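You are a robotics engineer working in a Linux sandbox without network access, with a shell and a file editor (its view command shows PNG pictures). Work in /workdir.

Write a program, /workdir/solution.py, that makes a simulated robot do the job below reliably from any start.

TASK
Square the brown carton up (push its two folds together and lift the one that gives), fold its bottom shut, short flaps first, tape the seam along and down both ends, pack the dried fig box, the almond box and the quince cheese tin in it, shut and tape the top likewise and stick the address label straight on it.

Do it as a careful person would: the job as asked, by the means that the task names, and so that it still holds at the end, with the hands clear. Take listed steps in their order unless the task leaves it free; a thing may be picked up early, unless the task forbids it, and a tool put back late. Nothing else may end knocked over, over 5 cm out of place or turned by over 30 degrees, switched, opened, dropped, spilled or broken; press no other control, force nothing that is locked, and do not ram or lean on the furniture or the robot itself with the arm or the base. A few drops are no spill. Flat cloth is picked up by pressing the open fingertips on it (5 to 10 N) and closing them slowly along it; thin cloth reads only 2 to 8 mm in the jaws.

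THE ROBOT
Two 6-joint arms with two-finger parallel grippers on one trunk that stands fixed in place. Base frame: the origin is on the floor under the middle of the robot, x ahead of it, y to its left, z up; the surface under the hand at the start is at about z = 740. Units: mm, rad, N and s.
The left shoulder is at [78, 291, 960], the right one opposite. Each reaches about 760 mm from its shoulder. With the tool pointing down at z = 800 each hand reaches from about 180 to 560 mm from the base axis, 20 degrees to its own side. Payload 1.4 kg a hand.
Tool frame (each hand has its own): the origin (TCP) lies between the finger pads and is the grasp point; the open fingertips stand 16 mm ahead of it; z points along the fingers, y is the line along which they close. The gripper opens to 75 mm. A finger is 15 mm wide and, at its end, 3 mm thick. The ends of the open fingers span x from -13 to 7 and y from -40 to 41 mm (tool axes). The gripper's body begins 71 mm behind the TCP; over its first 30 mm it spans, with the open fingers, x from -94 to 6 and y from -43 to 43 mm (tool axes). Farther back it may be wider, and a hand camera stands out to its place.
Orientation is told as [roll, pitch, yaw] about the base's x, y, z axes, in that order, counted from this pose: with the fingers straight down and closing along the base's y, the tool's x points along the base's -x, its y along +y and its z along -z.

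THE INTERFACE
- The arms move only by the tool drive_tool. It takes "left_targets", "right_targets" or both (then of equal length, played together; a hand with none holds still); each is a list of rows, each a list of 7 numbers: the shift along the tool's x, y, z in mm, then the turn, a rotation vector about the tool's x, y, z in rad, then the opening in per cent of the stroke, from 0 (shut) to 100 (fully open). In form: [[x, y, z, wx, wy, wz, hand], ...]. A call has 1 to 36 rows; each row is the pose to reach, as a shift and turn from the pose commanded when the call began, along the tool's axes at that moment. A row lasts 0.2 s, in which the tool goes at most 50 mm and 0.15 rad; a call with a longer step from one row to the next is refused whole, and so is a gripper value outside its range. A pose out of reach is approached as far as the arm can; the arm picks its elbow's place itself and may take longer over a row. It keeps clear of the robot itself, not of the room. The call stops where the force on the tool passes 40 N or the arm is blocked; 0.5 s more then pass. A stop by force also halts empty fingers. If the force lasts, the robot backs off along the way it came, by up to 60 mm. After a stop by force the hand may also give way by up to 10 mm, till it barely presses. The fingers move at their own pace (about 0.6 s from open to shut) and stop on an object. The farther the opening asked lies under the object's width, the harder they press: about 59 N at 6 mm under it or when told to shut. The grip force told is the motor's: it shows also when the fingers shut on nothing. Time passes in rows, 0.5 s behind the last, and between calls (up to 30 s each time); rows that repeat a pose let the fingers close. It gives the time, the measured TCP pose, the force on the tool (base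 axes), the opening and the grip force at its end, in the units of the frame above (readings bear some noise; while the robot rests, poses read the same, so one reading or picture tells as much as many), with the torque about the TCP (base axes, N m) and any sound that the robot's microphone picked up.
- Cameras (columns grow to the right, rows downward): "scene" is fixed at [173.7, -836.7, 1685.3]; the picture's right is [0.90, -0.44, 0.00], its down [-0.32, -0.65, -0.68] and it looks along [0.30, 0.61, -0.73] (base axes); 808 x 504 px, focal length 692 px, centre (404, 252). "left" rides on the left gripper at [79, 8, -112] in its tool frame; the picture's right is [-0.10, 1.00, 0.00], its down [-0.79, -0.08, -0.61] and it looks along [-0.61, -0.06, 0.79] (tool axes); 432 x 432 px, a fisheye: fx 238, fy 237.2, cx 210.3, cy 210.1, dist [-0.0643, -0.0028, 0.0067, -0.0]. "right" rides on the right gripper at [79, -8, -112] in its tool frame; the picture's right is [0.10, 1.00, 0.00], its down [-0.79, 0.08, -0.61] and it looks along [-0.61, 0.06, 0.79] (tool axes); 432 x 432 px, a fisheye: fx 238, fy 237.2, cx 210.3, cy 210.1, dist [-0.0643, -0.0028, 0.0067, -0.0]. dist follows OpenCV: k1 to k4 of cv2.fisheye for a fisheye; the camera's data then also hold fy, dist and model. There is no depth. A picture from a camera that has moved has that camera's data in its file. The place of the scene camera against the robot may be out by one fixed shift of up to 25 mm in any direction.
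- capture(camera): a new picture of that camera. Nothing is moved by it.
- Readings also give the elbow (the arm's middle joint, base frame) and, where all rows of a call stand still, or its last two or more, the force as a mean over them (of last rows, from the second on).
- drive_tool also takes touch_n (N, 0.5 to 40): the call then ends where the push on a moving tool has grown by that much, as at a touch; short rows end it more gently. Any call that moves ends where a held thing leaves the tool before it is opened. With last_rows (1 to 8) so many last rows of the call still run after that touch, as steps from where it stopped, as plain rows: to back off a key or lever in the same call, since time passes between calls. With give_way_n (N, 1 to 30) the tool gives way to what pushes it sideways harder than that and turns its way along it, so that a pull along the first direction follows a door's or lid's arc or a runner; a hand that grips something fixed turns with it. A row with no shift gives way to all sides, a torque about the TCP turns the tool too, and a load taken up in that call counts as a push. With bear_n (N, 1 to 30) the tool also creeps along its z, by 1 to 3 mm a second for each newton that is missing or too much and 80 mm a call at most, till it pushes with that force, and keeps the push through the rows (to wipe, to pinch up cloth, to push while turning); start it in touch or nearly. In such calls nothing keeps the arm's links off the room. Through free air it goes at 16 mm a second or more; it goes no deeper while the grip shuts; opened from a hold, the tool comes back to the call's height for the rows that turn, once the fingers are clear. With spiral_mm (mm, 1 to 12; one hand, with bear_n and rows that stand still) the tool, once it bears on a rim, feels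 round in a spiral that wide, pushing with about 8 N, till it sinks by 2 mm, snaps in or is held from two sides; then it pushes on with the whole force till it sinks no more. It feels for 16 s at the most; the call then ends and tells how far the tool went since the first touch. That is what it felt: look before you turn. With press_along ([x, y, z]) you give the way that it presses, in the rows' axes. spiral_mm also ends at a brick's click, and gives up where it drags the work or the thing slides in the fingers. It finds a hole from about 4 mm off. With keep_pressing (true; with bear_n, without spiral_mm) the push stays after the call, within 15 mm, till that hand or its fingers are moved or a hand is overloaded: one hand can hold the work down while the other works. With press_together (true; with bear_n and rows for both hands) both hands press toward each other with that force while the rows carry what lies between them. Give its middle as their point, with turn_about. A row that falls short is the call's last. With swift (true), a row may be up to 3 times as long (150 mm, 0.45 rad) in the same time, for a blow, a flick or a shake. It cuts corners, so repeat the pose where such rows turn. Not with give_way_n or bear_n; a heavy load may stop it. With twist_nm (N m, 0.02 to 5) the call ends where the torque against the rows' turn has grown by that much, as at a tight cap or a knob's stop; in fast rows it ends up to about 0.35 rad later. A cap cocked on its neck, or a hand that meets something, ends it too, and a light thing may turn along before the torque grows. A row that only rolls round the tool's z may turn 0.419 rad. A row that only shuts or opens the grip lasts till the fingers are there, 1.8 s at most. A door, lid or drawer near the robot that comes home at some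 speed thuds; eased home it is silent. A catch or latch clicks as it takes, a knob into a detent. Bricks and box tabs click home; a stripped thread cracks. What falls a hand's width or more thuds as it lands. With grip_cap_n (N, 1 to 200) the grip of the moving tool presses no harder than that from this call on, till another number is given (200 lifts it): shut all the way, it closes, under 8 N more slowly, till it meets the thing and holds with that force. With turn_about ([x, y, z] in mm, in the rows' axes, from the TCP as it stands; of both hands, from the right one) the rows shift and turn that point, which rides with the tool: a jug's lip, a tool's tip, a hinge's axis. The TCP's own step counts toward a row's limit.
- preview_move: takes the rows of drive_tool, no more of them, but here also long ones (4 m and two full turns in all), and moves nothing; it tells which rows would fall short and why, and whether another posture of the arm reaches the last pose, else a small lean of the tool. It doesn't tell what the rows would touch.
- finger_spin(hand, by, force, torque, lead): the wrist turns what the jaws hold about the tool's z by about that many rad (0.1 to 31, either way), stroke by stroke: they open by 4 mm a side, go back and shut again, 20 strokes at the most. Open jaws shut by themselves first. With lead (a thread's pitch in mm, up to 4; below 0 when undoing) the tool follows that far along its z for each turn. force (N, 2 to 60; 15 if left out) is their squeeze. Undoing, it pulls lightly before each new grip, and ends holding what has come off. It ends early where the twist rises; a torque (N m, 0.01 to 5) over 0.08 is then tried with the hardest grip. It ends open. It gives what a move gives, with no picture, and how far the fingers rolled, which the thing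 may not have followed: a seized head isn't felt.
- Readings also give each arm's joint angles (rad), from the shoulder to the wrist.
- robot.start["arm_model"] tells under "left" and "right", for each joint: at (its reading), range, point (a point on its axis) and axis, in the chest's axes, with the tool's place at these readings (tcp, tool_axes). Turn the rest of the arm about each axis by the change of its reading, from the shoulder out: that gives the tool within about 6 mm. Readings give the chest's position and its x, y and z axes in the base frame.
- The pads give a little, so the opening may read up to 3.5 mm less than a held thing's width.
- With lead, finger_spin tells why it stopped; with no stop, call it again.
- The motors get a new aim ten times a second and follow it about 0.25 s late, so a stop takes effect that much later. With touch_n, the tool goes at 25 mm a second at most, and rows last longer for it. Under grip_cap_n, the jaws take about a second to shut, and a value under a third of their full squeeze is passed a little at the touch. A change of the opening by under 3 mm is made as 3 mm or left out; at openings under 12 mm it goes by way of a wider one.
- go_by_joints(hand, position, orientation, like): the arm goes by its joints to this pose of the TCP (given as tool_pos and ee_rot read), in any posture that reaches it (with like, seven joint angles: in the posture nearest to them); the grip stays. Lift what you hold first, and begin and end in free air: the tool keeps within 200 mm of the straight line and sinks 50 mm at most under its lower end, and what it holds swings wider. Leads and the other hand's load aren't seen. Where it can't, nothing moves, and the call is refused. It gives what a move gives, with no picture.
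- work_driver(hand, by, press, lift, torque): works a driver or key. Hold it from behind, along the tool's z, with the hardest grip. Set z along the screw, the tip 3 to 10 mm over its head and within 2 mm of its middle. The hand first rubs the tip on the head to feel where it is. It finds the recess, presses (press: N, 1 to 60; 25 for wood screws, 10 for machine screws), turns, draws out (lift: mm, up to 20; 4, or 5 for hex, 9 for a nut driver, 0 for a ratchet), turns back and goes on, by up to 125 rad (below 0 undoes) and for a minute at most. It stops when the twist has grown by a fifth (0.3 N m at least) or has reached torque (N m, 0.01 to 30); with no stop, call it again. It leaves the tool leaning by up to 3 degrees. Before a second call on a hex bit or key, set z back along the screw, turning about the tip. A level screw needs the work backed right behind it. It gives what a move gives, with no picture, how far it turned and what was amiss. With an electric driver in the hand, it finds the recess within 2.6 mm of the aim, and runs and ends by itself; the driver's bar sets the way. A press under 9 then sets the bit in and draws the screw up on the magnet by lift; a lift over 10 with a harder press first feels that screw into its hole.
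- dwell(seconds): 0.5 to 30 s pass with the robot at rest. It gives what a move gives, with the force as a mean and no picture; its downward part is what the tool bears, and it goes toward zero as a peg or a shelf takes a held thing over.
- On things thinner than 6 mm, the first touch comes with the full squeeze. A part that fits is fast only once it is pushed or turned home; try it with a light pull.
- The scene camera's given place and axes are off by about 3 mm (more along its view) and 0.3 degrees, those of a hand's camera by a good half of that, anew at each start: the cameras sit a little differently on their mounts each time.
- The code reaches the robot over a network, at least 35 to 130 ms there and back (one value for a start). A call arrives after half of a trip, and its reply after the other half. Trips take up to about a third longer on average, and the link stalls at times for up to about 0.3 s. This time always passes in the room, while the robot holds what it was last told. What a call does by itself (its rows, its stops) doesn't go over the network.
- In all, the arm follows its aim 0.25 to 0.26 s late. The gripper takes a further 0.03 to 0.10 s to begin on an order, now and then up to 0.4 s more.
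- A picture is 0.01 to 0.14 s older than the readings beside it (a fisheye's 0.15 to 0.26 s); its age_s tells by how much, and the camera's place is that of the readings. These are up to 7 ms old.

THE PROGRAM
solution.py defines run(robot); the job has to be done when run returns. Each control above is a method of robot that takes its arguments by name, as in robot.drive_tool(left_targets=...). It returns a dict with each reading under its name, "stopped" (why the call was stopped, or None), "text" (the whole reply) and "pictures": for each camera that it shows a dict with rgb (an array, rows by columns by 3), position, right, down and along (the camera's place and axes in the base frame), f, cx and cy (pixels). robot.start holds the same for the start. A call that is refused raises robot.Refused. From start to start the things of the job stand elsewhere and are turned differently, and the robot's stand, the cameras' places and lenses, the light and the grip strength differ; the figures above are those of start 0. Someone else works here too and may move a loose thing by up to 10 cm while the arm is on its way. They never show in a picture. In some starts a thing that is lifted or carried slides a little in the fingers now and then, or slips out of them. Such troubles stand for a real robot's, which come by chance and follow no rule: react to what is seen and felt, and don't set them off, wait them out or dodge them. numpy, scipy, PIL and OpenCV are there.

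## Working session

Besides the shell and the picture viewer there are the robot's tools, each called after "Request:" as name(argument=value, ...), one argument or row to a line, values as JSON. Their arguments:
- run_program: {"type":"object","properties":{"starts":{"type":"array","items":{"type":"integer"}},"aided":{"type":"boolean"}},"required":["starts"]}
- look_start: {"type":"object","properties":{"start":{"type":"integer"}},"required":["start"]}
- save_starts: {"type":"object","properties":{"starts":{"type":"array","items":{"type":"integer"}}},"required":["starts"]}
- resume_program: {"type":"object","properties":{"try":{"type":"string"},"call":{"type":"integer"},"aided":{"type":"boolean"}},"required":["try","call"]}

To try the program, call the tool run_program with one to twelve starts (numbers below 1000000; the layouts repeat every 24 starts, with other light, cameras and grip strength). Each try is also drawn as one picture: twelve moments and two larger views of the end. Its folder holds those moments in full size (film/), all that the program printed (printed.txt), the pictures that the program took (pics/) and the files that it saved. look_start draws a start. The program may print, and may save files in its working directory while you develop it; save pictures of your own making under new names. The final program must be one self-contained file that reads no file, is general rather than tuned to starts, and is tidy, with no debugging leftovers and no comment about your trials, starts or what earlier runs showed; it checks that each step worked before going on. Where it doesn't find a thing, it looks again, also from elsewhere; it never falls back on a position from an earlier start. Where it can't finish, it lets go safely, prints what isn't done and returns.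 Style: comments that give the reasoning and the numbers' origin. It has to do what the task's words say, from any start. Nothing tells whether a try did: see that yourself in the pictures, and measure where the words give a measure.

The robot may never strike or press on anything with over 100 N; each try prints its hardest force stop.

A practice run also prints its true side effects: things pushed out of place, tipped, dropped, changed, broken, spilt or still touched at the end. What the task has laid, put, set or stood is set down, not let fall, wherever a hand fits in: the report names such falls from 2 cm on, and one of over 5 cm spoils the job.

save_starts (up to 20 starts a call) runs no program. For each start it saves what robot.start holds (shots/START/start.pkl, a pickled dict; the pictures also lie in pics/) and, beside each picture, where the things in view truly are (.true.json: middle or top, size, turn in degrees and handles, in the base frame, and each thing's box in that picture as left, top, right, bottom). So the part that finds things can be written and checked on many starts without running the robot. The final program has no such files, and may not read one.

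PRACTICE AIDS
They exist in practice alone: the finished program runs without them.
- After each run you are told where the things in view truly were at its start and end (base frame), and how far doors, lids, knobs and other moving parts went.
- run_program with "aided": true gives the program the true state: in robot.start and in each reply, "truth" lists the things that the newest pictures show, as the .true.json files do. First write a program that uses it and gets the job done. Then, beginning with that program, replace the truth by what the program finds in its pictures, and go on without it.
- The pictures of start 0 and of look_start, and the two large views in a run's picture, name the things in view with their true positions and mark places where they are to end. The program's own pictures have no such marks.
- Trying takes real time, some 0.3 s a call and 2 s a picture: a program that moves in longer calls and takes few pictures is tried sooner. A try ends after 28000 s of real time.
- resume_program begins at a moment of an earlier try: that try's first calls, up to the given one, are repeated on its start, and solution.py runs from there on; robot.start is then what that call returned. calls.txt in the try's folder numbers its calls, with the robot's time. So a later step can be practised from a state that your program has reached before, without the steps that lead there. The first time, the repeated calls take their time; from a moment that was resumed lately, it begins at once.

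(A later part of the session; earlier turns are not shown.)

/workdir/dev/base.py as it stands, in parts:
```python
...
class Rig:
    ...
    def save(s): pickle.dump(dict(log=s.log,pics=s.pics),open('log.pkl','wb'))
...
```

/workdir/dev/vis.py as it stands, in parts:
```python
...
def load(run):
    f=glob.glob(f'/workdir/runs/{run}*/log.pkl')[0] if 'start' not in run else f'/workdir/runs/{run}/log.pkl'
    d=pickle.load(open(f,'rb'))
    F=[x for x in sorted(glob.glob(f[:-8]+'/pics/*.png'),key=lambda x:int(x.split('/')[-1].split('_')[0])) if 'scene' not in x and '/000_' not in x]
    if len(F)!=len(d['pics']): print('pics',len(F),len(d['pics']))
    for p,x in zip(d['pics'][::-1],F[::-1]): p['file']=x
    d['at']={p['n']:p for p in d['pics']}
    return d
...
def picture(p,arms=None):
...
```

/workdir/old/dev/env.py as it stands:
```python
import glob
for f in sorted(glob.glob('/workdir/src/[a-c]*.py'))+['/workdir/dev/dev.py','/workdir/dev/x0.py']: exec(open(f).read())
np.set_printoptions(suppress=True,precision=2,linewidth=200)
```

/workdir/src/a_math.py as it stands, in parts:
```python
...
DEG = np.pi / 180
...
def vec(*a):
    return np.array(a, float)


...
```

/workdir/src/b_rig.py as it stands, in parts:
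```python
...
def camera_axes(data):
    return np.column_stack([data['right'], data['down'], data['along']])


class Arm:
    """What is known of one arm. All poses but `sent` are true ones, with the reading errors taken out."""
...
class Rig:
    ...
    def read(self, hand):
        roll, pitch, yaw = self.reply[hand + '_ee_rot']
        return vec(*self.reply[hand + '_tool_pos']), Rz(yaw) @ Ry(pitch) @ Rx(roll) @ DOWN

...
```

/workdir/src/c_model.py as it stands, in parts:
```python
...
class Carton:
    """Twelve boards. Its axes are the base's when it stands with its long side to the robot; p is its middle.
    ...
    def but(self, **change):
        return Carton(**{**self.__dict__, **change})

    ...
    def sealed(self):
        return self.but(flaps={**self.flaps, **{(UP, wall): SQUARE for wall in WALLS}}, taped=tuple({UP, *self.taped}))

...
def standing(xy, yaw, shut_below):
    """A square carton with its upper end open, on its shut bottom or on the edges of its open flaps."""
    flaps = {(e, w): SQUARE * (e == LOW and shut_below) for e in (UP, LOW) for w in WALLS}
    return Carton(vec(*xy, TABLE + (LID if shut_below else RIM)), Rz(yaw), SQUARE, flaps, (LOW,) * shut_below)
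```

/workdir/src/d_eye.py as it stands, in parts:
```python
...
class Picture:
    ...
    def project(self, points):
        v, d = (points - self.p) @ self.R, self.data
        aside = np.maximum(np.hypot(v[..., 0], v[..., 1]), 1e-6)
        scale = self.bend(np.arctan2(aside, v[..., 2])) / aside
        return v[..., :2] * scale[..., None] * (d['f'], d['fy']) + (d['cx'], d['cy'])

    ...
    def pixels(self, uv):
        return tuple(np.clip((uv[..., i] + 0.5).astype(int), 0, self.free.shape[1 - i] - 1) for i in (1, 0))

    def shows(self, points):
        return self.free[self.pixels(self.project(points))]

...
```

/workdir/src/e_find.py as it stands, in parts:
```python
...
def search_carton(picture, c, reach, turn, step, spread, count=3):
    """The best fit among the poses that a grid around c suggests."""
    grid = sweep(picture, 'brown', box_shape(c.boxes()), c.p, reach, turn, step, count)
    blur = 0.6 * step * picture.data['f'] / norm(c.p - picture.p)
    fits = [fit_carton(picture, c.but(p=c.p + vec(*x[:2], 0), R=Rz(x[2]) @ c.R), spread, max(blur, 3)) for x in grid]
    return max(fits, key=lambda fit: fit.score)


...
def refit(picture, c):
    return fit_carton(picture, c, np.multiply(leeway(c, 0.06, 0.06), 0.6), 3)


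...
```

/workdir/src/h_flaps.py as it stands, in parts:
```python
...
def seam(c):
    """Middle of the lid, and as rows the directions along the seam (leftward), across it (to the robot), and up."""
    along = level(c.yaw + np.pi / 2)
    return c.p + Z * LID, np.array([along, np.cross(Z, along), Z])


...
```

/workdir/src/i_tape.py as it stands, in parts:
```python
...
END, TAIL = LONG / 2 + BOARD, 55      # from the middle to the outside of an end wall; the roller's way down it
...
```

```bash
cd /workdir && ls runs/090_start221/pics/*.png | xargs -n1 basename | tr '\n' ' '; echo; grep -n capture runs/090_start221/calls.txt | tail -45 | cut -c1-100 | tr '\n' ';'; cat src/f_look.py
```

```text
000_left.png 000_right.png 000_scene.png 005_right.png 008_right.png 012_right.png 017_right.png 021_right.png 025_right.png 030_right.png 034_left.png 037_left.png 041_left.png 046_left.png 050_left.png 054_left.png 059_left.png 064_right.png 069_right.png 073_right.png 078_right.png 086_right.png 095_right.png 104_right.png 113_left.png 120_left.png 128_left.png 135_left.png 144_right.png 152_right.png 156_right.png 164_right.png 168_right.png 172_left.png 192_right.png 198_left.png 210_left.png 215_right.png 228_right.png 233_right.png 238_right.png 247_right.png 252_right.png 258_left.png 272_left.png 277_left.png 281_left.png 290_left.png 295_left.png 299_left.png 310_left.png 314_left.png 318_left.png 334_left.png 339_left.png 344_right.png 358_right.png 363_right.png 369_right.png 377_left.png 383_right.png 431_right.png 438_right.png 442_right.png 447_left.png 453_left.png 459_right.png 467_left.png 472_right.png 520_right.png 528_right.png 532_right.png 537_left.png 542_left.png 548_right.png 557_left.png 562_right.png 607_right.png 614_right.png 618_right.png 623_left.png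 628_left.png 634_right.png 643_left.png 648_right.png 693_right.png 700_right.png 705_right.png 710_left.png 715_left.png 720_right.png 726_right.png 731_right.png 
252:252 582.4 s capture;256:256 589.8 s capture;266:266 608.8 s capture;270:270 616.3 s capture;274:274 623.9 s capture;288:288 671.9 s capture;293:293 685.0 s capture;298:298 696.1 s capture;311:311 720.6 s capture;316:316 732.5 s capture;321:321 745.3 s capture;329:329 763.2 s capture;335:335 771.9 s capture;380:380 885.0 s capture;387:387 896.3 s capture;391:391 904.0 s capture;396:396 914.8 s capture;401:401 927.8 s capture;407:407 942.1 s capture;415:415 959.8 s capture;420:420 967.6 s capture;466:466 1080.4 s capture;473:473 1091.7 s capture;477:477 1099.6 s capture;482:482 1110.4 s capture;487:487 1124.2 s capture;493:493 1138.7 s capture;501:501 1156.4 s capture;506:506 1164.2 s capture;549:549 1273.9 s capture;556:556 1285.1 s capture;560:560 1293.1 s capture;565:565 1304.1 s capture;570:570 1316.6 s capture;576:576 1330.9 s capture;584:584 1348.9 s capture;589:589 1356.7 s capture;633:633 1466.3 s capture;640:640 1477.8 s capture;644:644 1485.5 s capture;649:649 1496.4 s capture;654:654 1509.3 s capture;659:659 1520.5 s capture;665:665 1530.8 s capture;670:670 1536.8 s capture;

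# ---------------------------------------------------------------- looking

# Postures that see the table's middle with each joint at widely different angles, which tells their errors apart.
# The last one looks at the arm's own side.
SURVEY = np.array([[0.81, 0.85, 0.87, 1.3, 1.89, 0.57], [0.05, -0.24, 2.65, 0.05, 0.96, 1.11],
                   [0.08, 0.9, 1.1, 1.32, 0.95, 1.65], [0.13, 0.53, 1.26, 1.32, 0.96, -1.5],
                   [1.04, 0.29, 2.01, 0.54, 2.02, -1.7], [1.14, 0.45, 1.91, 1.12, 2.49, -0.48],
                   [-0.15, 0.0, 1.75, 1.0, 1.5, 0.0]])
OWNER = {'fig': 'left', 'almond': 'left', 'label': 'left', 'leaflet': 'right', 'tin': 'right', 'gun': 'right'}


def snap(rig, hand, of_held=False):
    """A picture from where the hand is. What the hands hold is masked out, unless the picture is of that."""
    arm, data = rig.arm[hand], rig.robot.capture(camera=hand)['pictures'][hand]
    R = camera_axes(data) @ arm.fixing[1].T
    reading = ik(hand, data['position'] - R @ arm.fixing[0], R)[0] - PLAY * arm.sense
    balls = {h: arm_balls(h, rig.posture(h), rig.opening(h), None if of_held else rig.arm[h].held) for h in HANDS}
    centres = np.vstack([balls[h][0] + rig.arm[h].shift for h in HANDS])
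    return Picture(data, arm, reading, (centres, np.concatenate([balls[h][1] for h in HANDS])))


def aim_camera(rig, hand, target, side, distance):
    """Points a hand's camera at the target, from as near to this side and distance as the arm allows."""
    # The fingers fill the lower half of the picture, so the target is put 20 degrees above its middle.
    arm, sight = rig.arm[hand], vec(-np.sin(18 * DEG), 0, np.cos(18 * DEG))
    wish = axes(-unit(side), Z + 0.3 * unit(mount(hand) - target) * vec(1, 1, 0))
    gap = arm.gap if arm.width else OPEN

    def plan(a, b, roll, scale):
        ray = wish @ rot(vec(a, b, 0)) @ Rz(roll)
        R = ray @ axes(sight, X).T
        return [to(target - ray[:, 2] * distance * scale - R @ arm.fixing[0], R, gap)]

    options = [(np.hypot(a, b) / 120 + abs(roll) / 900 + abs(scale - 1), a * DEG, b * DEG, roll * DEG, scale)
               for a, b, roll, scale in product(range(-45, 46, 15), range(-45, 46, 15), range(-180, 180, 45),
                                                (1, 0.8, 1.2))]
    rig.travel(hand, *plan(*rig.choose(hand, options, plan, rig.room(), gap, room=25)[1]))
    rig.wait(0.5)


def view(rig, hand, *target):
    aim_camera(rig, hand, *target)
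    return snap(rig, hand)


def survey(rig):
    """Calibrates the arms and finds everything. Till then the hands keep above 90 mm and away from the back."""
    rig.things = {'low': Box((600, 0, TABLE), np.eye(3), (900, 1400, 180)),
                  'back': Box((900, 0, 800), np.eye(3), (520, 1400, 460))}
    rig.travel('left', to(*fk('left', SURVEY[-1])))
    for aside in (0, 0.2, -0.2):
        pictures = []
        for hand in ('right', 'left'):
            for q in SURVEY:
                rig.travel(hand, to(*rig.arm[hand].pose(q + vec(aside, 0, 0, 0, 0, 0)), OPEN))
                rig.wait(0.5)
                pictures.append(snap(rig, hand))
            rig.arm[hand].wood = np.median([picture.table_colour() for picture in pictures[-len(SURVEY):]], 0)
        rig.carton = calibrate_on_carton(rig.arm, pictures)
        for hand in HANDS:
            rig.arm[hand].aim = rig.at(hand)
        if rig.carton:
            break
    else:
        raise GiveUp('the flat carton was not found')
    rig.table = table_top(pictures)
    found = {name: locate([picture for picture in pictures if picture.hand == OWNER[name]], name) for name in KINDS}
    for name in KINDS:
        found[name] = found[name] or locate([picture for picture in pictures if picture.hand != OWNER[name]], name)
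        if not found[name] and name != 'leaflet':
            found[name] = search(rig, OWNER[name], name, vec(480, 300 * SIDE[OWNER[name]], TABLE))
    found['leaflet'] = found['leaflet'] or rig.things['back']
    rig.things = found


def search(rig, hand, name, near):
    """Looks for a thing from above this place, then over the rest of the table."""
    side = SIDE[hand]
    for target in (near, vec(400, 400 * side, TABLE), vec(620, 300 * side, TABLE), vec(480, 0, TABLE)):
        thing = locate([view(rig, hand, target, vec(-0.3, 0, 1), 290)], name)
        if thing:
            return thing
    raise GiveUp(f'the {name} was not found')


def find(rig, hand, name):
    """Finds a thing anew from where the hand is. The step begins again if it no longer lies as planned for."""
    last = rig.things[name]
    thing = locate([snap(rig, hand)], name, last)
    if not thing:
        way = to(*rig.arm[hand].aim, rig.arm[hand].gap)
        thing = search(rig, hand, name, last.p)
    else:
        way = None
    turn = 0 if name == 'tin' else wrap(thing.yaw - last.yaw, np.pi if name in GOODS else 2 * np.pi)
    rig.things[name] = thing.at(thing.p, last.yaw + turn)
    if norm(thing.p - last.p) > 20 or abs(turn) > 12 * DEG:
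        raise Retry(f'the {name} keeps being moved')
    if way:
        rig.come(hand, way)
    return rig.things[name]


def look(rig, hand):
    """Finds the carton anew. A flap that is seen face on does not show its angle, so bent flaps take two views.

    A lid that was pressed shut is either held by tape or has sprung open again; the first view, from an end, tells.
    """
    c, sightings, flaps = rig.carton, [], sorted(rig.touched - {'lid'})
    states = [c.sealed(), c.sprung()] if 'lid' in rig.touched else [c]
    for side in (vec(-0.45, 0.8 * SIDE[hand], 0.75), vec(-0.7, 0.1 * SIDE[hand], 1), vec(0, SIDE[hand], 0.7)):
        picture = view(rig, hand, c.p + 20 * Z, side, 360)
        fits = [fit for fit in (carton_in(picture, k, flaps) for k in states) if fit]
        fit = max(fits, key=lambda fit: fit.share) if fits else astray(picture, c)
        if fit:
            rig.carton = fit.carton
            sightings.append((picture, fit.carton.but(flaps=c.flaps)))
        if len(sightings) > bool(flaps):
            break
    if not sightings:
        raise GiveUp('the carton was not found again')
    for wall in flaps:
        rig.carton = rig.carton.bent(wall, swing(sightings, wall))
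    for picture, k in sightings[::-1] if flaps else ():
        rig.carton = refit(picture, k.but(flaps=rig.carton.flaps)).carton
    rig.touched = set()
    return rig.carton


def astray(picture, c):
    """The carton in a picture if it has been pushed far off or has tipped over a long side, or None."""
    spread = [6, 6, 2, 0.012, 0.012, 0.04]
    turned = [c.but(R=c.R @ Ry(turn)).levelled() for turn in (0, SQUARE, -SQUARE, np.pi)]
    fit = max((search_carton(picture, k, 200, 0.7, 12, spread) for k in turned), key=lambda fit: fit.score)
    return fit if fit.matched > 60 and fit.share > 0.65 else None


def confirm(rig, hand):
    """The last look before a touch, from where the hand is: its camera then errs as its fingertips do.

    The step begins again if the carton no longer stands as planned for.
    """
    before, way = rig.carton, to(*rig.arm[hand].aim, rig.arm[hand].gap)
    fit = carton_near(snap(rig, hand), before)
    c = rig.carton = fit.carton if fit else look(rig, hand)
    if norm(c.p - before.p) > 20 or norm(rotvec(c.R @ before.R.T)) > 8 * DEG:
        raise Retry('the carton keeps being moved')
    if not fit:
        rig.come(hand, way)
    return c
```

```bash
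cd /workdir && cat src/d_eye.py src/c_model.py
```

```text
# ---------------------------------------------------------------- pictures

BINS = 12                     # directions that edges are sorted by


class Picture:
    """A hand camera's picture. p and R are the camera's true place and its axes (right, down, along)."""

    def __init__(self, data, arm, reading, balls):
        self.data, self.arm, self.hand, self.reading, self.known = data, arm, arm.hand, reading, {}
        self.p, self.R = p, R = self.place(arm.offset, arm.shift, arm.eye)
        light = cv2.GaussianBlur(data['rgb'].astype(np.float32), (0, 0), 0.8)
        red, green, blue = np.moveaxis(np.log(light + 6), -1, 0)
        self.tone = np.log(light.mean(2) + 12)
        self.redness, self.yellowness, self.bright = red - green, green - blue, light.max(2)
        # What the arms hide, and the corners beyond the lens's circle, are left out.
        hidden = np.zeros(self.tone.shape, np.uint8)
        for centre, uv, radius in zip(balls[0] - p, self.project(balls[0]), balls[1]):
            if centre @ R[:, 2] > 0.35 * norm(centre) and norm(centre) > 1.5 * radius + 20:
                size = int(data['f'] * (1.3 * radius + 1.5) / norm(centre) + 1)
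                cv2.circle(hidden, tuple(uv.astype(int).tolist()), size, 1, -1)
        v, u = np.indices(hidden.shape)
        self.free = ((cv2.morphologyEx(hidden, cv2.MORPH_CLOSE, np.ones((15, 15))) == 0)
                     & (np.hypot(u - data['cx'], v - data['cy']) < 232))
        self.free[:3] = self.free[-3:] = self.free[:, :3] = self.free[:, -3:] = False

    def place(self, offset, shift, eye):
        """The camera's pose if the joints, the arm's base and the camera's mount are out by this much."""
        p, R = fk(self.hand, self.reading + offset)
        return p + shift + R @ (self.arm.fixing[0] + eye[:3]), R @ rot(eye[3:]) @ self.arm.fixing[1]

    def bend(self, angle):
        return angle * np.polyval([*self.data['dist'][::-1], 1], angle * angle)

    def project(self, points):
        v, d = (points - self.p) @ self.R, self.data
        aside = np.maximum(np.hypot(v[..., 0], v[..., 1]), 1e-6)
        scale = self.bend(np.arctan2(aside, v[..., 2])) / aside
        return v[..., :2] * scale[..., None] * (d['f'], d['fy']) + (d['cx'], d['cy'])

    def onto(self, uv, height):
        """Where the pixels' rays meet a level plane."""
        d, angles = self.data, np.linspace(0, 1.5, 300)
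        xy = (uv - vec(d['cx'], d['cy'])) / (d['f'], d['fy'])
        aside = np.maximum(np.linalg.norm(xy, axis=-1, keepdims=True), 1e-9)
        angle = np.interp(aside, self.bend(angles), angles)
        rays = np.concatenate([xy / aside * np.sin(angle), np.cos(angle)], -1) @ self.R.T
        return self.p + rays * (height - self.p[2]) / np.minimum(rays[..., 2:], -0.05)

    def pixels(self, uv):
        return tuple(np.clip((uv[..., i] + 0.5).astype(int), 0, self.free.shape[1 - i] - 1) for i in (1, 0))

    def shows(self, points):
        return self.free[self.pixels(self.project(points))]

    def mask(self, colour):
        """The limits lie midway between the things' colours under many lights; the browns go by the table's own."""
        a, b = self.redness, self.yellowness
        red, yellow, bright = self.arm.wood
        gain = self.bright / bright
        return self.free & {
            'brown': lambda: (a > 0.05) & (a < 0.62) & (b > 0.17),
            'wood': lambda: (a > 0.55 * red) & (b > 0.4 * yellow),
            'card': lambda: (a > 0.45 * red) & (a < red) & (b > 0.5 * yellow) & (b < 0.92 * yellow) & (gain > 1.35),
            'yellow': lambda: (a > 0.05) & (a < red + 0.04) & (b > 0.8 * yellow) & (gain > 1.85),
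            'green': lambda: (a < -0.03) & (b > 0.3),
            'purple': lambda: (a > 0.15) & (b < -0.15),
            'red': lambda: (a > 0.62) & (b > -0.1) & (b < a - 0.2),
            'white': lambda: (a > -0.2) & (a < 0.55 * red) & (b > -0.2) & (b < 0.5 * yellow) & (gain > 1.15)}[colour]()

    def table_colour(self):
        """In a view of the table, the wood is the darker part of what is brown."""
        brown = self.mask('brown')
        low, high = np.percentile(self.bright[brown], (15, 45)) if brown.any() else (0, 0)
        wood = brown & (self.bright >= low) & (self.bright <= high)
        layers = self.redness, self.yellowness, self.bright
        return [np.median(layer[wood]) for layer in layers] if wood.any() else self.arm.wood

    def blobs(self, colour):
        """Outlines of the patches of one colour, the largest first."""
        mask = cv2.morphologyEx(self.mask(colour).astype(np.uint8), cv2.MORPH_CLOSE, np.ones((3, 3)))
        outlines = cv2.findContours(mask, cv2.RETR_EXTERNAL, cv2.CHAIN_APPROX_NONE)[0]
        return sorted((o for o in outlines if cv2.contourArea(o) > 60), key=cv2.contourArea, reverse=True)

    def edges(self, colour):
        """The edge points beside a colour, the nearest of them for each direction and pixel, and the sharpness."""
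        if colour not in self.known:
            self.known[colour] = self.find_edges(colour)
        return self.known[colour]

    def find_edges(self, colour):
        layers = [self.tone] + [0.7 * cv2.GaussianBlur(c, (0, 0), 0.7) for c in (self.redness, 0.5 * self.yellowness)]
        slopes = np.array([[cv2.Sobel(c, cv2.CV_32F, i, 1 - i) / 8 for c in layers] for i in (1, 0)])
        du, dv = np.take_along_axis(slopes, np.hypot(*slopes).argmax(0)[None, None], 1)[:, 0]
        steep = np.hypot(du, dv)
        grain = max(float(np.median(steep[self.mask('brown') | (steep == steep.min())])), 0.005)
        ridge = cv2.Canny((du * 2e4).astype(np.int16), (dv * 2e4).astype(np.int16), 4e4 * grain, 7e4 * grain,
                          L2gradient=True)
        if colour in ('brown', 'yellow'):
            beside = cv2.dilate(self.mask(colour).astype(np.uint8), np.ones((5, 5)))
        else:                 # only the patches' outlines count, not the print on them
            beside = cv2.drawContours(np.zeros_like(ridge), self.blobs(colour), -1, 1, 4)
        v, u = np.nonzero((ridge > 0) & (beside > 0) & self.free)
        across = np.column_stack([du[v, u], dv[v, u]]) / steep[v, u, None]
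        before, after = (ndimage.map_coordinates(steep, [v + s * across[:, 1], u + s * across[:, 0]], order=1)
                         for s in (-1, 1))
        peak = np.clip((after - before) / np.maximum(4 * steep[v, u] - 2 * (before + after), 1e-6), -0.7, 0.7)
        spots = np.vstack([(-1e3, -1e3), np.column_stack([u, v]) + across * peak[:, None]])
        nearest = np.zeros((BINS,) + ridge.shape, np.int32)
        for k in range(BINS):
            members = np.nonzero(abs(wrap(np.arctan2(across[:, 1], across[:, 0]) - k * np.pi / BINS, np.pi)) < 0.33)[0]
            sheet = np.ones_like(ridge)
            sheet[v[members], u[members]] = 0
            labels = cv2.distanceTransformWithLabels(sheet, cv2.DIST_L2, 5, labelType=cv2.DIST_LABEL_PIXEL)[1]
            nearest[k] = np.r_[0, members + 1][labels]
        return spots, nearest, np.minimum(cv2.dilate(steep, np.ones((3, 3))) / (10 * grain), 1)

    def misses(self, colour, uv, normal):
        """From each pixel to the nearest edge of its direction: the way across the edge, and the squared distance."""
        spots, nearest, _ = self.edges(colour)
        bins = np.round(np.arctan2(normal[..., 1], normal[..., 0]) * BINS / np.pi).astype(int) % BINS
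        way = spots[nearest[(bins, *self.pixels(uv))]] - uv
        across = way[..., 0] * normal[..., 0] + way[..., 1] * normal[..., 1]
        return across, 0.85 * across ** 2 + 0.15 * (way[..., 0] ** 2 + way[..., 1] ** 2)

    def trace(self, points, tangents):
        """Pixels of edge points, the edges' normals there, and weights that are less for foreshortened edges."""
        uv = self.project(points)
        step = self.project(points + 0.1 * tangents) - uv
        length = np.maximum(np.hypot(step[..., 0], step[..., 1]), 1e-9)
        return uv, step[..., ::-1] * (-1, 1) / length[..., None], np.minimum(length * 2, 1) * self.free[self.pixels(uv)]


def cast(origin, rays, boxes):
    """How far each ray goes till it meets a box, and that face's normal."""
    far, normal = np.full(len(rays), 1e4), np.zeros_like(rays)
    for box in boxes:
        o, d = (origin - box.centre) @ box.R, rays @ box.R + 1e-12
        enter = -o / d - box.half / abs(d)
        t = enter.max(1)
        hit = np.nonzero((t < (-o / d + box.half / abs(d)).min(1)) & (t > 0) & (t < far))[0]
        far[hit], normal[hit] = t[hit], box.R.T[enter[hit].argmax(1)]
    return far, normal


def visible(picture, colour, points, tangents, solids):
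    """Which edge points show: those on the outline, and on the carton also where faces meet or overlap."""
    seen = picture.shows(points)
    if not solids:
        return seen
    index = np.nonzero(seen)[0]
    sight = points[index] - picture.p
    aside = np.cross(sight, tangents[index])
    aside *= 0.5 / np.maximum(np.linalg.norm(aside, axis=1, keepdims=True), 1e-9)
    reach = np.linalg.norm(sight, axis=1)
    (a, face_a), (b, face_b) = (cast(picture.p, (sight + s * aside) / reach[:, None], solids) for s in (1, -1))
    edge = (abs((face_a * face_b).sum(1)) < 0.97) | (abs(a - b) > 5) if colour == 'brown' else abs(a - b) > 1e3
    seen[index] = edge & (abs(np.minimum(a, b) - reach) < 2) | (np.minimum(a, b) > 5e3)
    return seen


def box_shape(boxes):
    """A shape is its edge points, the steps between them, and the solids that hide some of them."""
    points, tangents = [], []
    for box in boxes:
        for axis in np.nonzero(box.half > 5)[0]:
            count = int(box.half[axis] / 3.5)
            ends = box.half * np.roll([(0, 1, 1), (0, 1, -1), (0, -1, 1), (0, -1, -1)], axis, 1) @ box.R.T
            step = box.R[:, axis] * 2 * box.half[axis] / count
            run = np.outer(np.arange(count) + (1 - count) / 2, step)
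            points.append((box.centre + ends[:, None] + run).reshape(-1, 3))
            tangents.append(np.broadcast_to(step, (4 * count, 3)))
    return np.vstack(points), np.vstack(tangents), boxes


def sweep(picture, colour, shape, pivot, reach, turn, step, count=3):
    """The best few shifts on the table and turns about the pivot, of a grid that goes this far each way."""
    points, tangents, solids = shape
    seen = np.nonzero(visible(picture, colour, points, tangents, solids) | ~picture.shows(points) & (reach > 60))[0]
    seen = seen[::len(seen) // 90 + 1]
    points, tangents = points[seen] - pivot, tangents[seen]
    if len(seen) < 5:
        return [np.zeros(3)]
    line = np.arange(-(reach // step), reach // step + 1) * step
    shifts = np.array([(x, y, 0) for x in line for y in line])
    yaws = np.linspace(-turn, turn, 2 * int(turn * np.linalg.norm(points[:, :2], axis=1).mean() / step / 1.4) + 1)
    blur = 0.6 * step * picture.data['f'] / norm(pivot - picture.p)
    scores = []
    for yaw in yaws * (len(yaws) > 1):
        uv, normal, weight = picture.trace(pivot + points @ Rz(yaw).T + shifts[:, None], tangents @ Rz(yaw).T)
        scores.append((weight * (np.exp(-picture.misses(colour, uv, normal)[1] / (2 * blur ** 2)) - 0.25)).sum(1))
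    scores = np.reshape(scores, (len(yaws), len(line), len(line)))
    peaks = np.argwhere(scores == ndimage.maximum_filter(scores, 3))
    peaks = peaks[np.argsort(-scores[tuple(peaks.T)])[:count]]
    return [vec(line[i], line[j], yaws[k] * (len(yaws) > 1)) for k, i, j in peaks]


def refine(picture, colour, shape, x, spread, blur=4.0, tries=6):
    """Fits the numbers x of shape(x) to the picture's edges; spread is how far each may well be off.

    Returns them with their covariance, the length of edge that was matched, and its share of all that should show.
    """
    x, spread, rng = np.array(x, float), np.asarray(spread, float), np.random.default_rng(0)
    moved = np.zeros(len(x))
    for blurs, count in ((np.geomspace(blur, 0.9, 7), tries), ((1.2, 0.9, 0.7, 0.7), 1)):
        points, tangents, solids = shape(x + moved * spread)
        seen = visible(picture, colour, points, tangents, solids)
        uv, normal, weight = picture.trace(points[seen], tangents[seen])
        slope = np.stack([picture.project(shape(x + (moved + e) * spread)[0][seen]) - uv
                          for e in np.eye(len(x)) * 0.01], -1) * 100
        pull = np.einsum('ni,nik->nk', normal, slope)
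        # The boards' double edges can be mistaken for each other, so several nearby guesses are followed down.
        stiffness = np.maximum(np.sqrt((pull ** 2 * weight[:, None]).sum(0) / max(weight.sum(), 1)), 1e-9)
        steps = rng.normal(size=(count, len(x))) * np.minimum(0.6, blur / 2 / stiffness)
        steps[0] = 0
        for width in blurs:
            across, miss = picture.misses(colour, uv + np.einsum('nik,ck->cni', slope, steps), normal)
            match = weight * np.exp(-miss / (2 * width ** 2))
            trust = match / (8 * width ** 2)              # neighbouring points do not err independently
            normals = np.einsum('cn,nj,nk->cjk', trust, pull, pull, optimize=True) + np.eye(len(x))
            steps = steps + np.linalg.solve(normals, ((trust * across) @ pull - moved - steps)[..., None])[..., 0]
        best = np.argmax(match.sum(1) / 8 - ((moved + steps) ** 2).sum(1) / 2)
        moved = moved + steps[best]
    matched = float(weight @ (miss[best] < 1.5))
    return Fit(x + moved * spread, np.linalg.inv(normals[best]) * np.outer(spread, spread), matched,
               matched / max(weight.sum(), 1))


class Fit:
    def __init__(self, x, covariance, matched, share):
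        self.x, self.covariance, self.matched, self.share = x, covariance, matched, share
        self.score = matched * (1 - 0.3 / max(share, 1e-3))      # three edge points in ten match by chance


# ---------------------------------------------------------------- the carton

# Measured in the pictures: length and width, the board, the flaps, and their creases' heights from the middle.
LONG, SHORT, BOARD, FLAP = 210.0, 150.0, 3.6, 75.0
CREASE = {'near': 55.5, 'left': 52.0, 'far': 55.5, 'right': 52.0}
WALLS = tuple(CREASE)
UP, LOW = 1, -1               # the two ends
SQUARE, FLAT = np.pi / 2, 2 * DEG
LID = 55.5 + BOARD / 2        # from the middle to the outside of the shut long flaps
RIM = 55.5 + FLAP             # from the middle to the edge of the open long flaps


class Carton:
    """Twelve boards. Its axes are the base's when it stands with its long side to the robot; p is its middle.

    skew is the angle at which the far wall has risen over the near one; flaps count inward from open.
    """

    def __init__(self, p, R, skew=SQUARE, flaps=None, taped=()):
        self.p, self.R, self.skew, self.taped = np.array(p, float), R, skew, taped
        self.flaps = dict(flaps or {(e, w): 0.0 for e in (UP, LOW) for w in WALLS})

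    def but(self, **change):
        return Carton(**{**self.__dict__, **change})

    def moved(self, xy, yaw):
        """The same carton elsewhere on the table."""
        return self.but(p=vec(*xy, self.p[2]), R=Rz(yaw - self.yaw) @ self.R)

    def raised(self, skew):
        """The lying carton at another skew, with the wall on the table staying where it is."""
        return self.but(skew=skew, p=self.p + self.wall('near')[0] - self.but(skew=skew).wall('near')[0])

    @property
    def yaw(self):
        return heading(self.R[:, 1]) - np.pi / 2

    def levelled(self):
        """The same carton resting truly on the table, as it does whatever a picture makes it seem."""
        up = self.R[:, abs(self.R[2]).argmax()]
        c = self.but(R=rot(np.cross(up * np.sign(up[2]), Z)) @ self.R)
        return c.but(p=c.p + Z * (TABLE - min(box.corners()[:, 2].min() for box in c.boxes())))

    def place(self, x, y, z):
        return self.p + self.R @ vec(x, y, z)

    def wall(self, name):
        """Middle, direction along it (leftward or away), outward normal and length of a wall."""
        rise = vec(np.sin(self.skew), -np.cos(self.skew), 0)
        sign = 1 if name in ('far', 'left') else -1
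        if name in ('near', 'far'):
            middle, along, out, length = rise * SHORT / 2, Y, X, LONG
        else:
            middle, along, out, length = Y * LONG / 2, rise, np.cross(Z, rise), SHORT
        return self.p + self.R @ (middle + out * BOARD / 2) * sign, self.R @ along, self.R @ out * sign, length

    def on_flap(self, name, angle, radius, lift=0.0, end=UP):
        """A point at this radius from the crease, `lift` off the flap's outer face, with the flap at this angle."""
        middle, _, out, _ = self.wall(name)
        up, c, s = self.R[:, 2] * end, np.cos(angle), np.sin(angle)
        return middle + up * CREASE[name] + (up * c - out * s) * radius + (out * c + up * s) * (lift + BOARD / 2)

    def panels(self):
        """The boards as boxes: first axis away from the carton's middle, second along the wall."""
        boxes = {}
        for name in WALLS:
            middle, along, out, length = self.wall(name)
            boxes[name] = Box(middle, np.column_stack([self.R[:, 2], along, out]), (2 * CREASE[name], length, BOARD))
            for end in (UP, LOW):
                up, c, s = self.R[:, 2] * end, np.cos(self.flaps[end, name]), np.sin(self.flaps[end, name])
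                R = np.column_stack([up * c - out * s, along, out * c + up * s])
                width = FLAP + BOARD * (end in self.taped)       # tape hides the gap between shut flaps
                boxes[end, name] = Box(middle + up * CREASE[name] + R[:, 0] * width / 2, R, (width, length - 6, BOARD))
        return boxes

    def boxes(self, without=()):
        return [box for name, box in self.panels().items() if name not in without]

    def bent(self, name, angle):
        return self.but(flaps={**self.flaps, (UP, name): angle})

    def sealed(self):
        return self.but(flaps={**self.flaps, **{(UP, wall): SQUARE for wall in WALLS}}, taped=tuple({UP, *self.taped}))

    def sprung(self):
        """Long flaps that were pressed flat come to rest at 53 degrees."""
        return self.bent('near', 53 * DEG).bent('far', 53 * DEG).but(taped=tuple(set(self.taped) - {UP}))


def standing(xy, yaw, shut_below):
    """A square carton with its upper end open, on its shut bottom or on the edges of its open flaps."""
    flaps = {(e, w): SQUARE * (e == LOW and shut_below) for e in (UP, LOW) for w in WALLS}
    return Carton(vec(*xy, TABLE + (LID if shut_below else RIM)), Rz(yaw), SQUARE, flaps, (LOW,) * shut_below)
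```

```bash
cd /workdir && python3 - <<'E'
from PIL import Image
names=['438_right','442_right','447_left','453_left','700_right','705_right','710_left','715_left']
W=Image.new('RGB',(432*4,432*2))
for i,n in enumerate(names):
    W.paste(Image.open(f'runs/090_start221/pics/{n}.png').convert('RGB'),(432*(i%4),432*(i//4)))
W.save('v/t221.png')
E
```

```text
(no output)
```

View /workdir/v/t221.png

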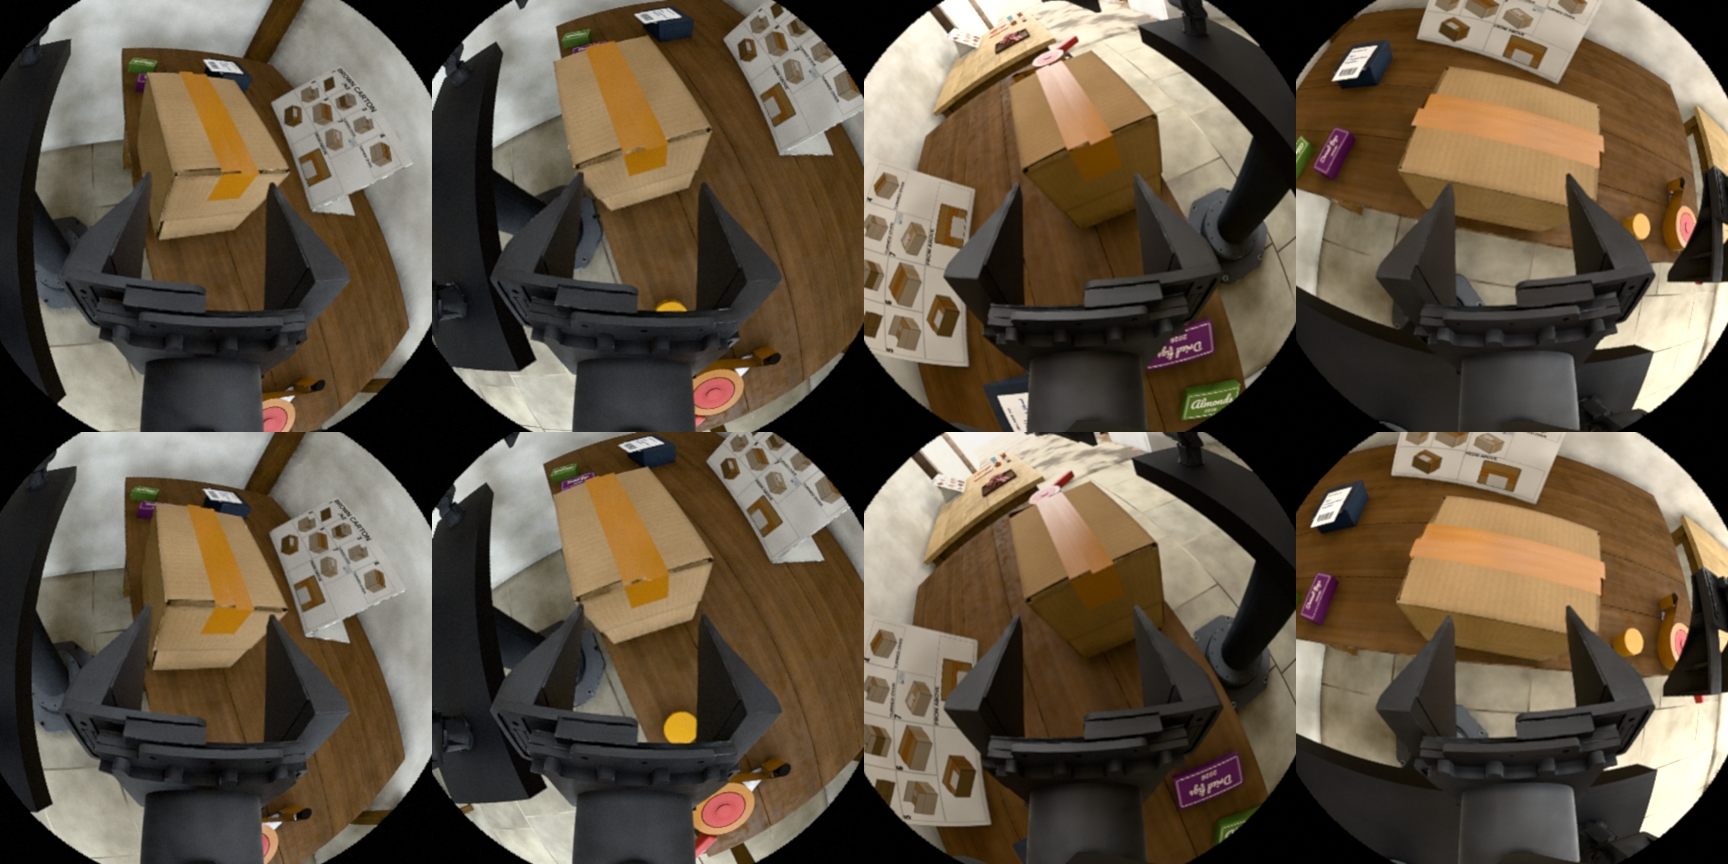

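```bash
cd /workdir && cat dev/vis.py | head -60; echo ------; cat dev/tc.py; echo -----; cat runs/090_start221/pics/447_left.json; grep -n "def refit" -A22 src/e_find.py; grep -n "def search_carton" -A25 src/e_find.py; grep -n "def calibrate_on_carton" -A40 src/e_find.py
```

```text
exec(open('/workdir/dev/env.py').read())
import sys,time
from PIL import Image
cv2.setNumThreads(1)
def load(run):
    f=glob.glob(f'/workdir/runs/{run}*/log.pkl')[0] if 'start' not in run else f'/workdir/runs/{run}/log.pkl'
    d=pickle.load(open(f,'rb'))
    F=[x for x in sorted(glob.glob(f[:-8]+'/pics/*.png'),key=lambda x:int(x.split('/')[-1].split('_')[0])) if 'scene' not in x and '/000_' not in x]
    if len(F)!=len(d['pics']): print('pics',len(F),len(d['pics']))
    for p,x in zip(d['pics'][::-1],F[::-1]): p['file']=x
    d['at']={p['n']:p for p in d['pics']}
    return d
def rgb(p):
    if 'rgb' in p: return p['rgb']
    return np.array(Image.open(p['file']).convert('RGB'))
def picture(p,arms=None):
    h=p['cam']; a=arms[h] if arms else Arm(h)
    if 'rgb' not in p:
        a.__dict__.update(p['arm']); pic=Picture(dict(p['data'],rgb=rgb(p)),a,p['reading'],(np.zeros((1,3)),np.zeros(1))); pic.free=np.unpackbits(p['free']).reshape(432,432)>0; return pic
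    B=[]
    for k in HANDS:
        c,r=arm_balls(k,p['q'][k],p['gap'][k]); B.append((c+p['at'][k][0]-fk(k,p['q'][k])[0],r))
    a.shift=p['at'][h][0]-fk(h,p['q'][h])[0]; P,R=p['at'][h]; a.fixing=(p['position']-P)@R,R.T@camera_axes(p)
    return Picture(p,a,p['q'][h],(np.vstack([b[0] for b in B]),np.concatenate([b[1] for b in B])))
def alltruth(d):
    T={}
    for p in ([d['start']] if 'start' in d else [])+d['pics'][:14]: T.update(things(p['truth']))
    return T
def draw(pic,shapes,colour='brown',k=2,text='',edges=False):
    im=cv2.resize(pic.data['rgb'],None,fx=k,fy=k,interpolation=cv2.INTER_CUBIC)
    f=cv2.resize(pic.free.astype(np.uint8),None,fx=k,fy=k,interpolation=0); im[(f==0),2]=np.clip(im[(f==0),2].astype(int)+50,0,255)
    px=lambda u:(int((u[0]+.5)*k),int((u[1]+.5)*k))
    if edges:
        for u in pic.edges(colour)[0][1:]: im[min(px(u)[1],432*k-1),min(px(u)[0],432*k-1)]=(0,255,255)
    for s in shapes:
        col=colour
        if isinstance(s[0],str): col,s=s
        P,T,S=s; v=visible(pic,col,P,T,S); uv,n,w=pic.trace(P[v],T[v]); m=pic.misses(col,uv,n)[1]
        for u,mm in zip(uv,m): cv2.circle(im,px(u),1,(0,255,0) if mm<1.5 else (255,0,0),-1)
    cv2.putText(im,text,(4,18),0,.6,(255,255,0),2); return im
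def sheet(ims,cols):
    rows=[np.hstack(ims[i:i+cols]) for i in range(0,len(ims),cols)]; W=max(r.shape[1] for r in rows)
    Image.fromarray(np.vstack([np.pad(r,((0,0),(0,W-r.shape[1]),(0,0))) for r in rows])).save('/workdir/v/s.png')

def clear_of(balls, boxes): return min([float((b.distance(balls[0]) - balls[1]).min()) for b in boxes], default=1e3)
------
# tc.py run : coverage seen in each `taped`
exec(open('/workdir/dev/vis.py').read())
ims=[]
spots = [(t, 0) for t in range(-96, 97, 12)] + [(end * END, -z) for end in (-1, 1) for z in range(15, 51, 5)]
for f in sorted(glob.glob(f'/workdir/runs/{sys.argv[1]}*/log.txt')):
    run=f.split('/')[-2]; d=load(run); L=open(f).read()
    for n in map(int,re.findall(r'^taped .*#(\d+)',L,re.M)):
        P=[p for p in d['pics'] if n<p['n']<=n+20]; nxt=[int(x) for x in re.findall(r'^(?:tape |== mark \w+ call |tumble ).*?#?(\d+)(?: t=.*)?$',L,re.M)]
        stop=min([x for x in nxt if x>n] or [n+20]); P=[p for p in P if p['n']<=stop][1:]
        cov=np.zeros((2,len(spots)),bool); row=[]
        for p,end in zip(P,(-1,1,0)):
            pic=picture(p); c=refit(pic,Carton(**p['prior'])).carton; middle,S=seam(c)
            points = middle + np.array(spots) @ S[::2]
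            orange = cv2.GaussianBlur(pic.redness + pic.yellowness, (0, 0), 1.2)
            at = lambda off: orange[pic.pixels(pic.project(points + off * S[1]))]
            facing = np.array([t * end > (-75 if z == 0 else 0) for t, z in spots]) & pic.shows(points)
            now=np.array([facing & (at(off) > (at(52) + at(-52)) / 2 + 0.25) for off in (-8, 8)]); cov|=now
            im=pic.data['rgb'].copy()
            for k,off in enumerate((-8,8)):
                for u,ok,fa in zip(pic.project(points+off*S[1]),now[k],facing):
                    if fa and not ok: cv2.circle(im,(int(u[0]),int(u[1])),1,(255,0,0),-1)
            cv2.putText(im,f'{run[9:]} #{p["n"]}',(4,18),0,.6,(255,255,0),2); row.append(im[20:300])
        txt=lambda r:''.join('#' if x else '.' for x in r)
        print(run[9:],n,len(P),*[txt(r[17:25][::-1])+'|'+txt(r[:17])+'|'+txt(r[25:]) for r in cov])
        if not cov.all() and row: ims+=row[:2]
if ims: sheet(ims[:16],4)
-----
{"position": [423.4, 172.6, 1097.1], "right": [-0.8433, 0.2722, -0.4634], "down": [0.4678, 0.7963, -0.3835], "along": [0.2646, -0.5402, -0.7989], "f": 238.0, "cx": 210.3, "cy": 210.1, "fy": 237.2, "dist": [-0.0643, -0.0028, 0.0067, -0.0], "model": "fisheye", "age_s": 0.217}143:def refit(picture, c):
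144-    return fit_carton(picture, c, np.multiply(leeway(c, 0.06, 0.06), 0.6), 3)
145-
146-
147-def leeway(c, skew, flaps):
148-    """How far the carton may be off when it was last seen or set down. A shut or flat one keeps its shape."""
149-    rigid = min(c.flaps[UP, w] for w in WALLS) > 85 * DEG or c.skew < 2 * FLAT
150-    return [6, 6, 2, 0.012, 0.012, 0.04] + ([] if rigid else [skew] + [flaps] * 4)
151-
152-
153-def best_fit(picture, shapes, give, reach, turn, step):
154-    """The best fit of these shapes. If that is poor, the carton may have been moved, and a grid around it is tried."""
155-    fit = max((fit_carton(picture, k, leeway(k, *give), 6) for k in shapes), key=lambda fit: fit.score)
156-    if fit.share < 0.72:
157-        wide = max((search_carton(picture, k, reach, turn, step, leeway(k, *give)) for k in shapes[:1] + shapes[2::3]),
158-                   key=lambda fit: fit.score)
159-        fit = wide if wide.score > 1.15 * max(fit.score, 0) + 5 else fit
160-    return fit
161-
162-
163-def carton_near(picture, c):
164-    """The carton in a close view, or None if it is not about where and as it was."""
165-    fit = best_fit(picture, [c.levelled()], (0.015, 0.03), 42, 0.15, 7)
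122:def search_carton(picture, c, reach, turn, step, spread, count=3):
123-    """The best fit among the poses that a grid around c suggests."""
124-    grid = sweep(picture, 'brown', box_shape(c.boxes()), c.p, reach, turn, step, count)
125-    blur = 0.6 * step * picture.data['f'] / norm(c.p - picture.p)
126-    fits = [fit_carton(picture, c.but(p=c.p + vec(*x[:2], 0), R=Rz(x[2]) @ c.R), spread, max(blur, 3)) for x in grid]
127-    return max(fits, key=lambda fit: fit.score)
128-
129-
130-def swing(sightings, wall):
131-    """The angle of this upper flap that best fits the pictures, each of which comes with the carton as it shows it."""
132-    def score(picture, c, angle):
133-        points, tangents, flap = box_shape([c.bent(wall, angle).panels()[UP, wall]])
134-        seen = visible(picture, 'brown', points, tangents, c.boxes([(UP, wall)]) + flap)
135-        uv, normal, weight = picture.trace(points[seen], tangents[seen])
136-        sharp = picture.edges('brown')[2][picture.pixels(uv)]       # the table's grain makes long, but faint, edges
137-        match = np.exp(-picture.misses('brown', uv, normal)[1] / 8)
138-        return weight @ (sharp * match - 0.3) - 4 * abs(angle - c.flaps[UP, wall])
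139-
140-    return max(np.arange(-15, 130, 3) * DEG, key=lambda angle: sum(score(*sighting, angle) for sighting in sightings))
141-
142-
143-def refit(picture, c):
144-    return fit_carton(picture, c, np.multiply(leeway(c, 0.06, 0.06), 0.6), 3)
145-
146-
147-def leeway(c, skew, flaps):
262:def calibrate_on_carton(arms, pictures):
263-    """Calibrates both arms on the flat carton and returns it, or None if a hand has not seen enough of it."""
264-    guess = {h: flat_guess([picture for picture in pictures if picture.hand == h]) for h in HANDS}
265-    if None in guess.values():
266-        return None
267-    # Only the slots between its flaps tell one end from the other, so all pictures decide that together.
268-    yaw = {h: guess['right'].yaw + wrap(guess[h].yaw - guess['right'].yaw, np.pi) for h in HANDS}
269-    twins = [[(picture, search_carton(picture, lying_flat(guess[picture.hand].p[:2], yaw[picture.hand] + turn),
270-                                      40, 0.1, 10, ROUGH, 2)) for picture in pictures] for turn in (0, np.pi)]
271-    sightings = good(max(twins, key=lambda fits: sum(max(fit.score, 0) for _, fit in fits)))
272-    for spread in (ROUGH / 4, None):
273-        if min(sum(picture.hand == h for picture, _ in sightings) for h in HANDS) < 3:
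274-            return None
275-        c, off = calibrate(arms, sightings)
276-        for picture in pictures:
277-            picture.p, picture.R = picture.place(picture.arm.offset, picture.arm.shift, picture.arm.eye)
278-        if spread is not None:
279-            sightings = good([(picture, fit_carton(picture, c, spread, 5)) for picture in pictures])
280-    return c if np.median(off) < 2 else None
```

```bash
cd /workdir && export OMP_NUM_THREADS=1 && cat dev/env.py | head -20 && cat > dev/tf.py <<'E'
# tf.py runs : colour differences on the tape and on bare card in the `taped` views
exec(open('/workdir/dev/vis.py').read())
from multiprocessing import Pool
spots = [(t, 0) for t in range(-96, 97, 12)] + [(end * END, -z) for end in (-1, 1) for z in range(15, 51, 5)]
OFF=(-62,-52,-40,-8,8,40,52,62)
def feats(pic,c):
    middle,S=seam(c); points = middle + np.array(spots) @ S[::2]
    L=[cv2.GaussianBlur(x,(0,0),1.2) for x in (pic.redness,pic.yellowness,pic.tone)]
    return np.array([[l[pic.pixels(pic.project(points+o*S[1]))] for o in OFF] for l in L]),np.array([pic.shows(points+o*S[1]) for o in OFF])
def one(f):
    run=f.split('/')[-2]; d=load(run); L=open(f).read(); out=[]
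    for n in map(int,re.findall(r'^taped .*#(\d+)',L,re.M)):
        P=[p for p in d['pics'] if n<p['n']<=n+20]; nxt=[int(x) for x in re.findall(r'^(?:tape |== mark \w+ call |tumble ).*?#?(\d+)(?: t=.*)?$',L,re.M)]
        stop=min([x for x in nxt if x>n] or [n+20]); P=[p for p in P if p['n']<=stop][1:]
        for p,end in zip(P,(-1,1,0)):
            pic=picture(p); c=refit(pic,Carton(**p['prior'])).carton
            out.append((run,n,p['n'],end,*feats(pic,c)))
    return out
if __name__=='__main__':
    F=[f for r in sys.argv[1:] for f in sorted(glob.glob(f'/workdir/runs/{r}*/log.txt'))]
    with Pool(8) as P: R=sum(P.map(one,F),[])
    import json
    for names in (['442_right','447_left','453_left'],['705_right','710_left','715_left']):
        for nm,end in zip(names,(-1,1,0)):
            data=json.load(open(f'/workdir/runs/090_start221/pics/{nm}.json')); data={k:np.array(v) if isinstance(v,list) else v for k,v in data.items()}
            data['rgb']=np.array(Image.open(f'/workdir/runs/090_start221/pics/{nm}.png').convert('RGB'))
            class A(Picture):
                def place(self,*a): return self.data['position'],camera_axes(self.data)
            pic=A(data,Arm(nm.split('_')[1]),None,(np.zeros((1,3)),np.zeros(1)))
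            c0=standing(vec(446,-135),-4*DEG,False).sealed()
            fit=max((search_carton(pic,c0.but(p=c0.p+Z*dz),60,0.2,6,[15,15,15,0.06,0.06,0.06],5) for dz in (-20,0,20)),key=lambda f:f.score)
            print(nm,fit.share,fit.matched)
            R.append(('090_start221',int(names[0][:3]),int(nm[:3]),end,*feats(pic,fit.carton)))
    pickle.dump(R,open('/workdir/v/tf.pkl','wb')); print(len(R))
E
nproc; time python3 dev/tf.py 084 085 086 087 088 089 2>&1 | tail -12
```

```text
import glob
for f in sorted(glob.glob('/workdir/src/[a-w]*.py'))+['/workdir/dev/dev.py']: exec(open(f).read())
np.set_printoptions(suppress=True,precision=2,linewidth=200)
1
442_right 0.5775317998963498 117.80115927928932
447_left 0.5541906637954799 125.95765472779779
453_left 0.534010998243652 93.19141530754965
705_right 0.6083354601302585 129.53836312876146
710_left 0.5766125005164564 129.5406440974684
715_left 0.5353969478435425 89.13705833073038
259
real	0m21.982s
user	0m35.406s
sys	0m1.416s
```

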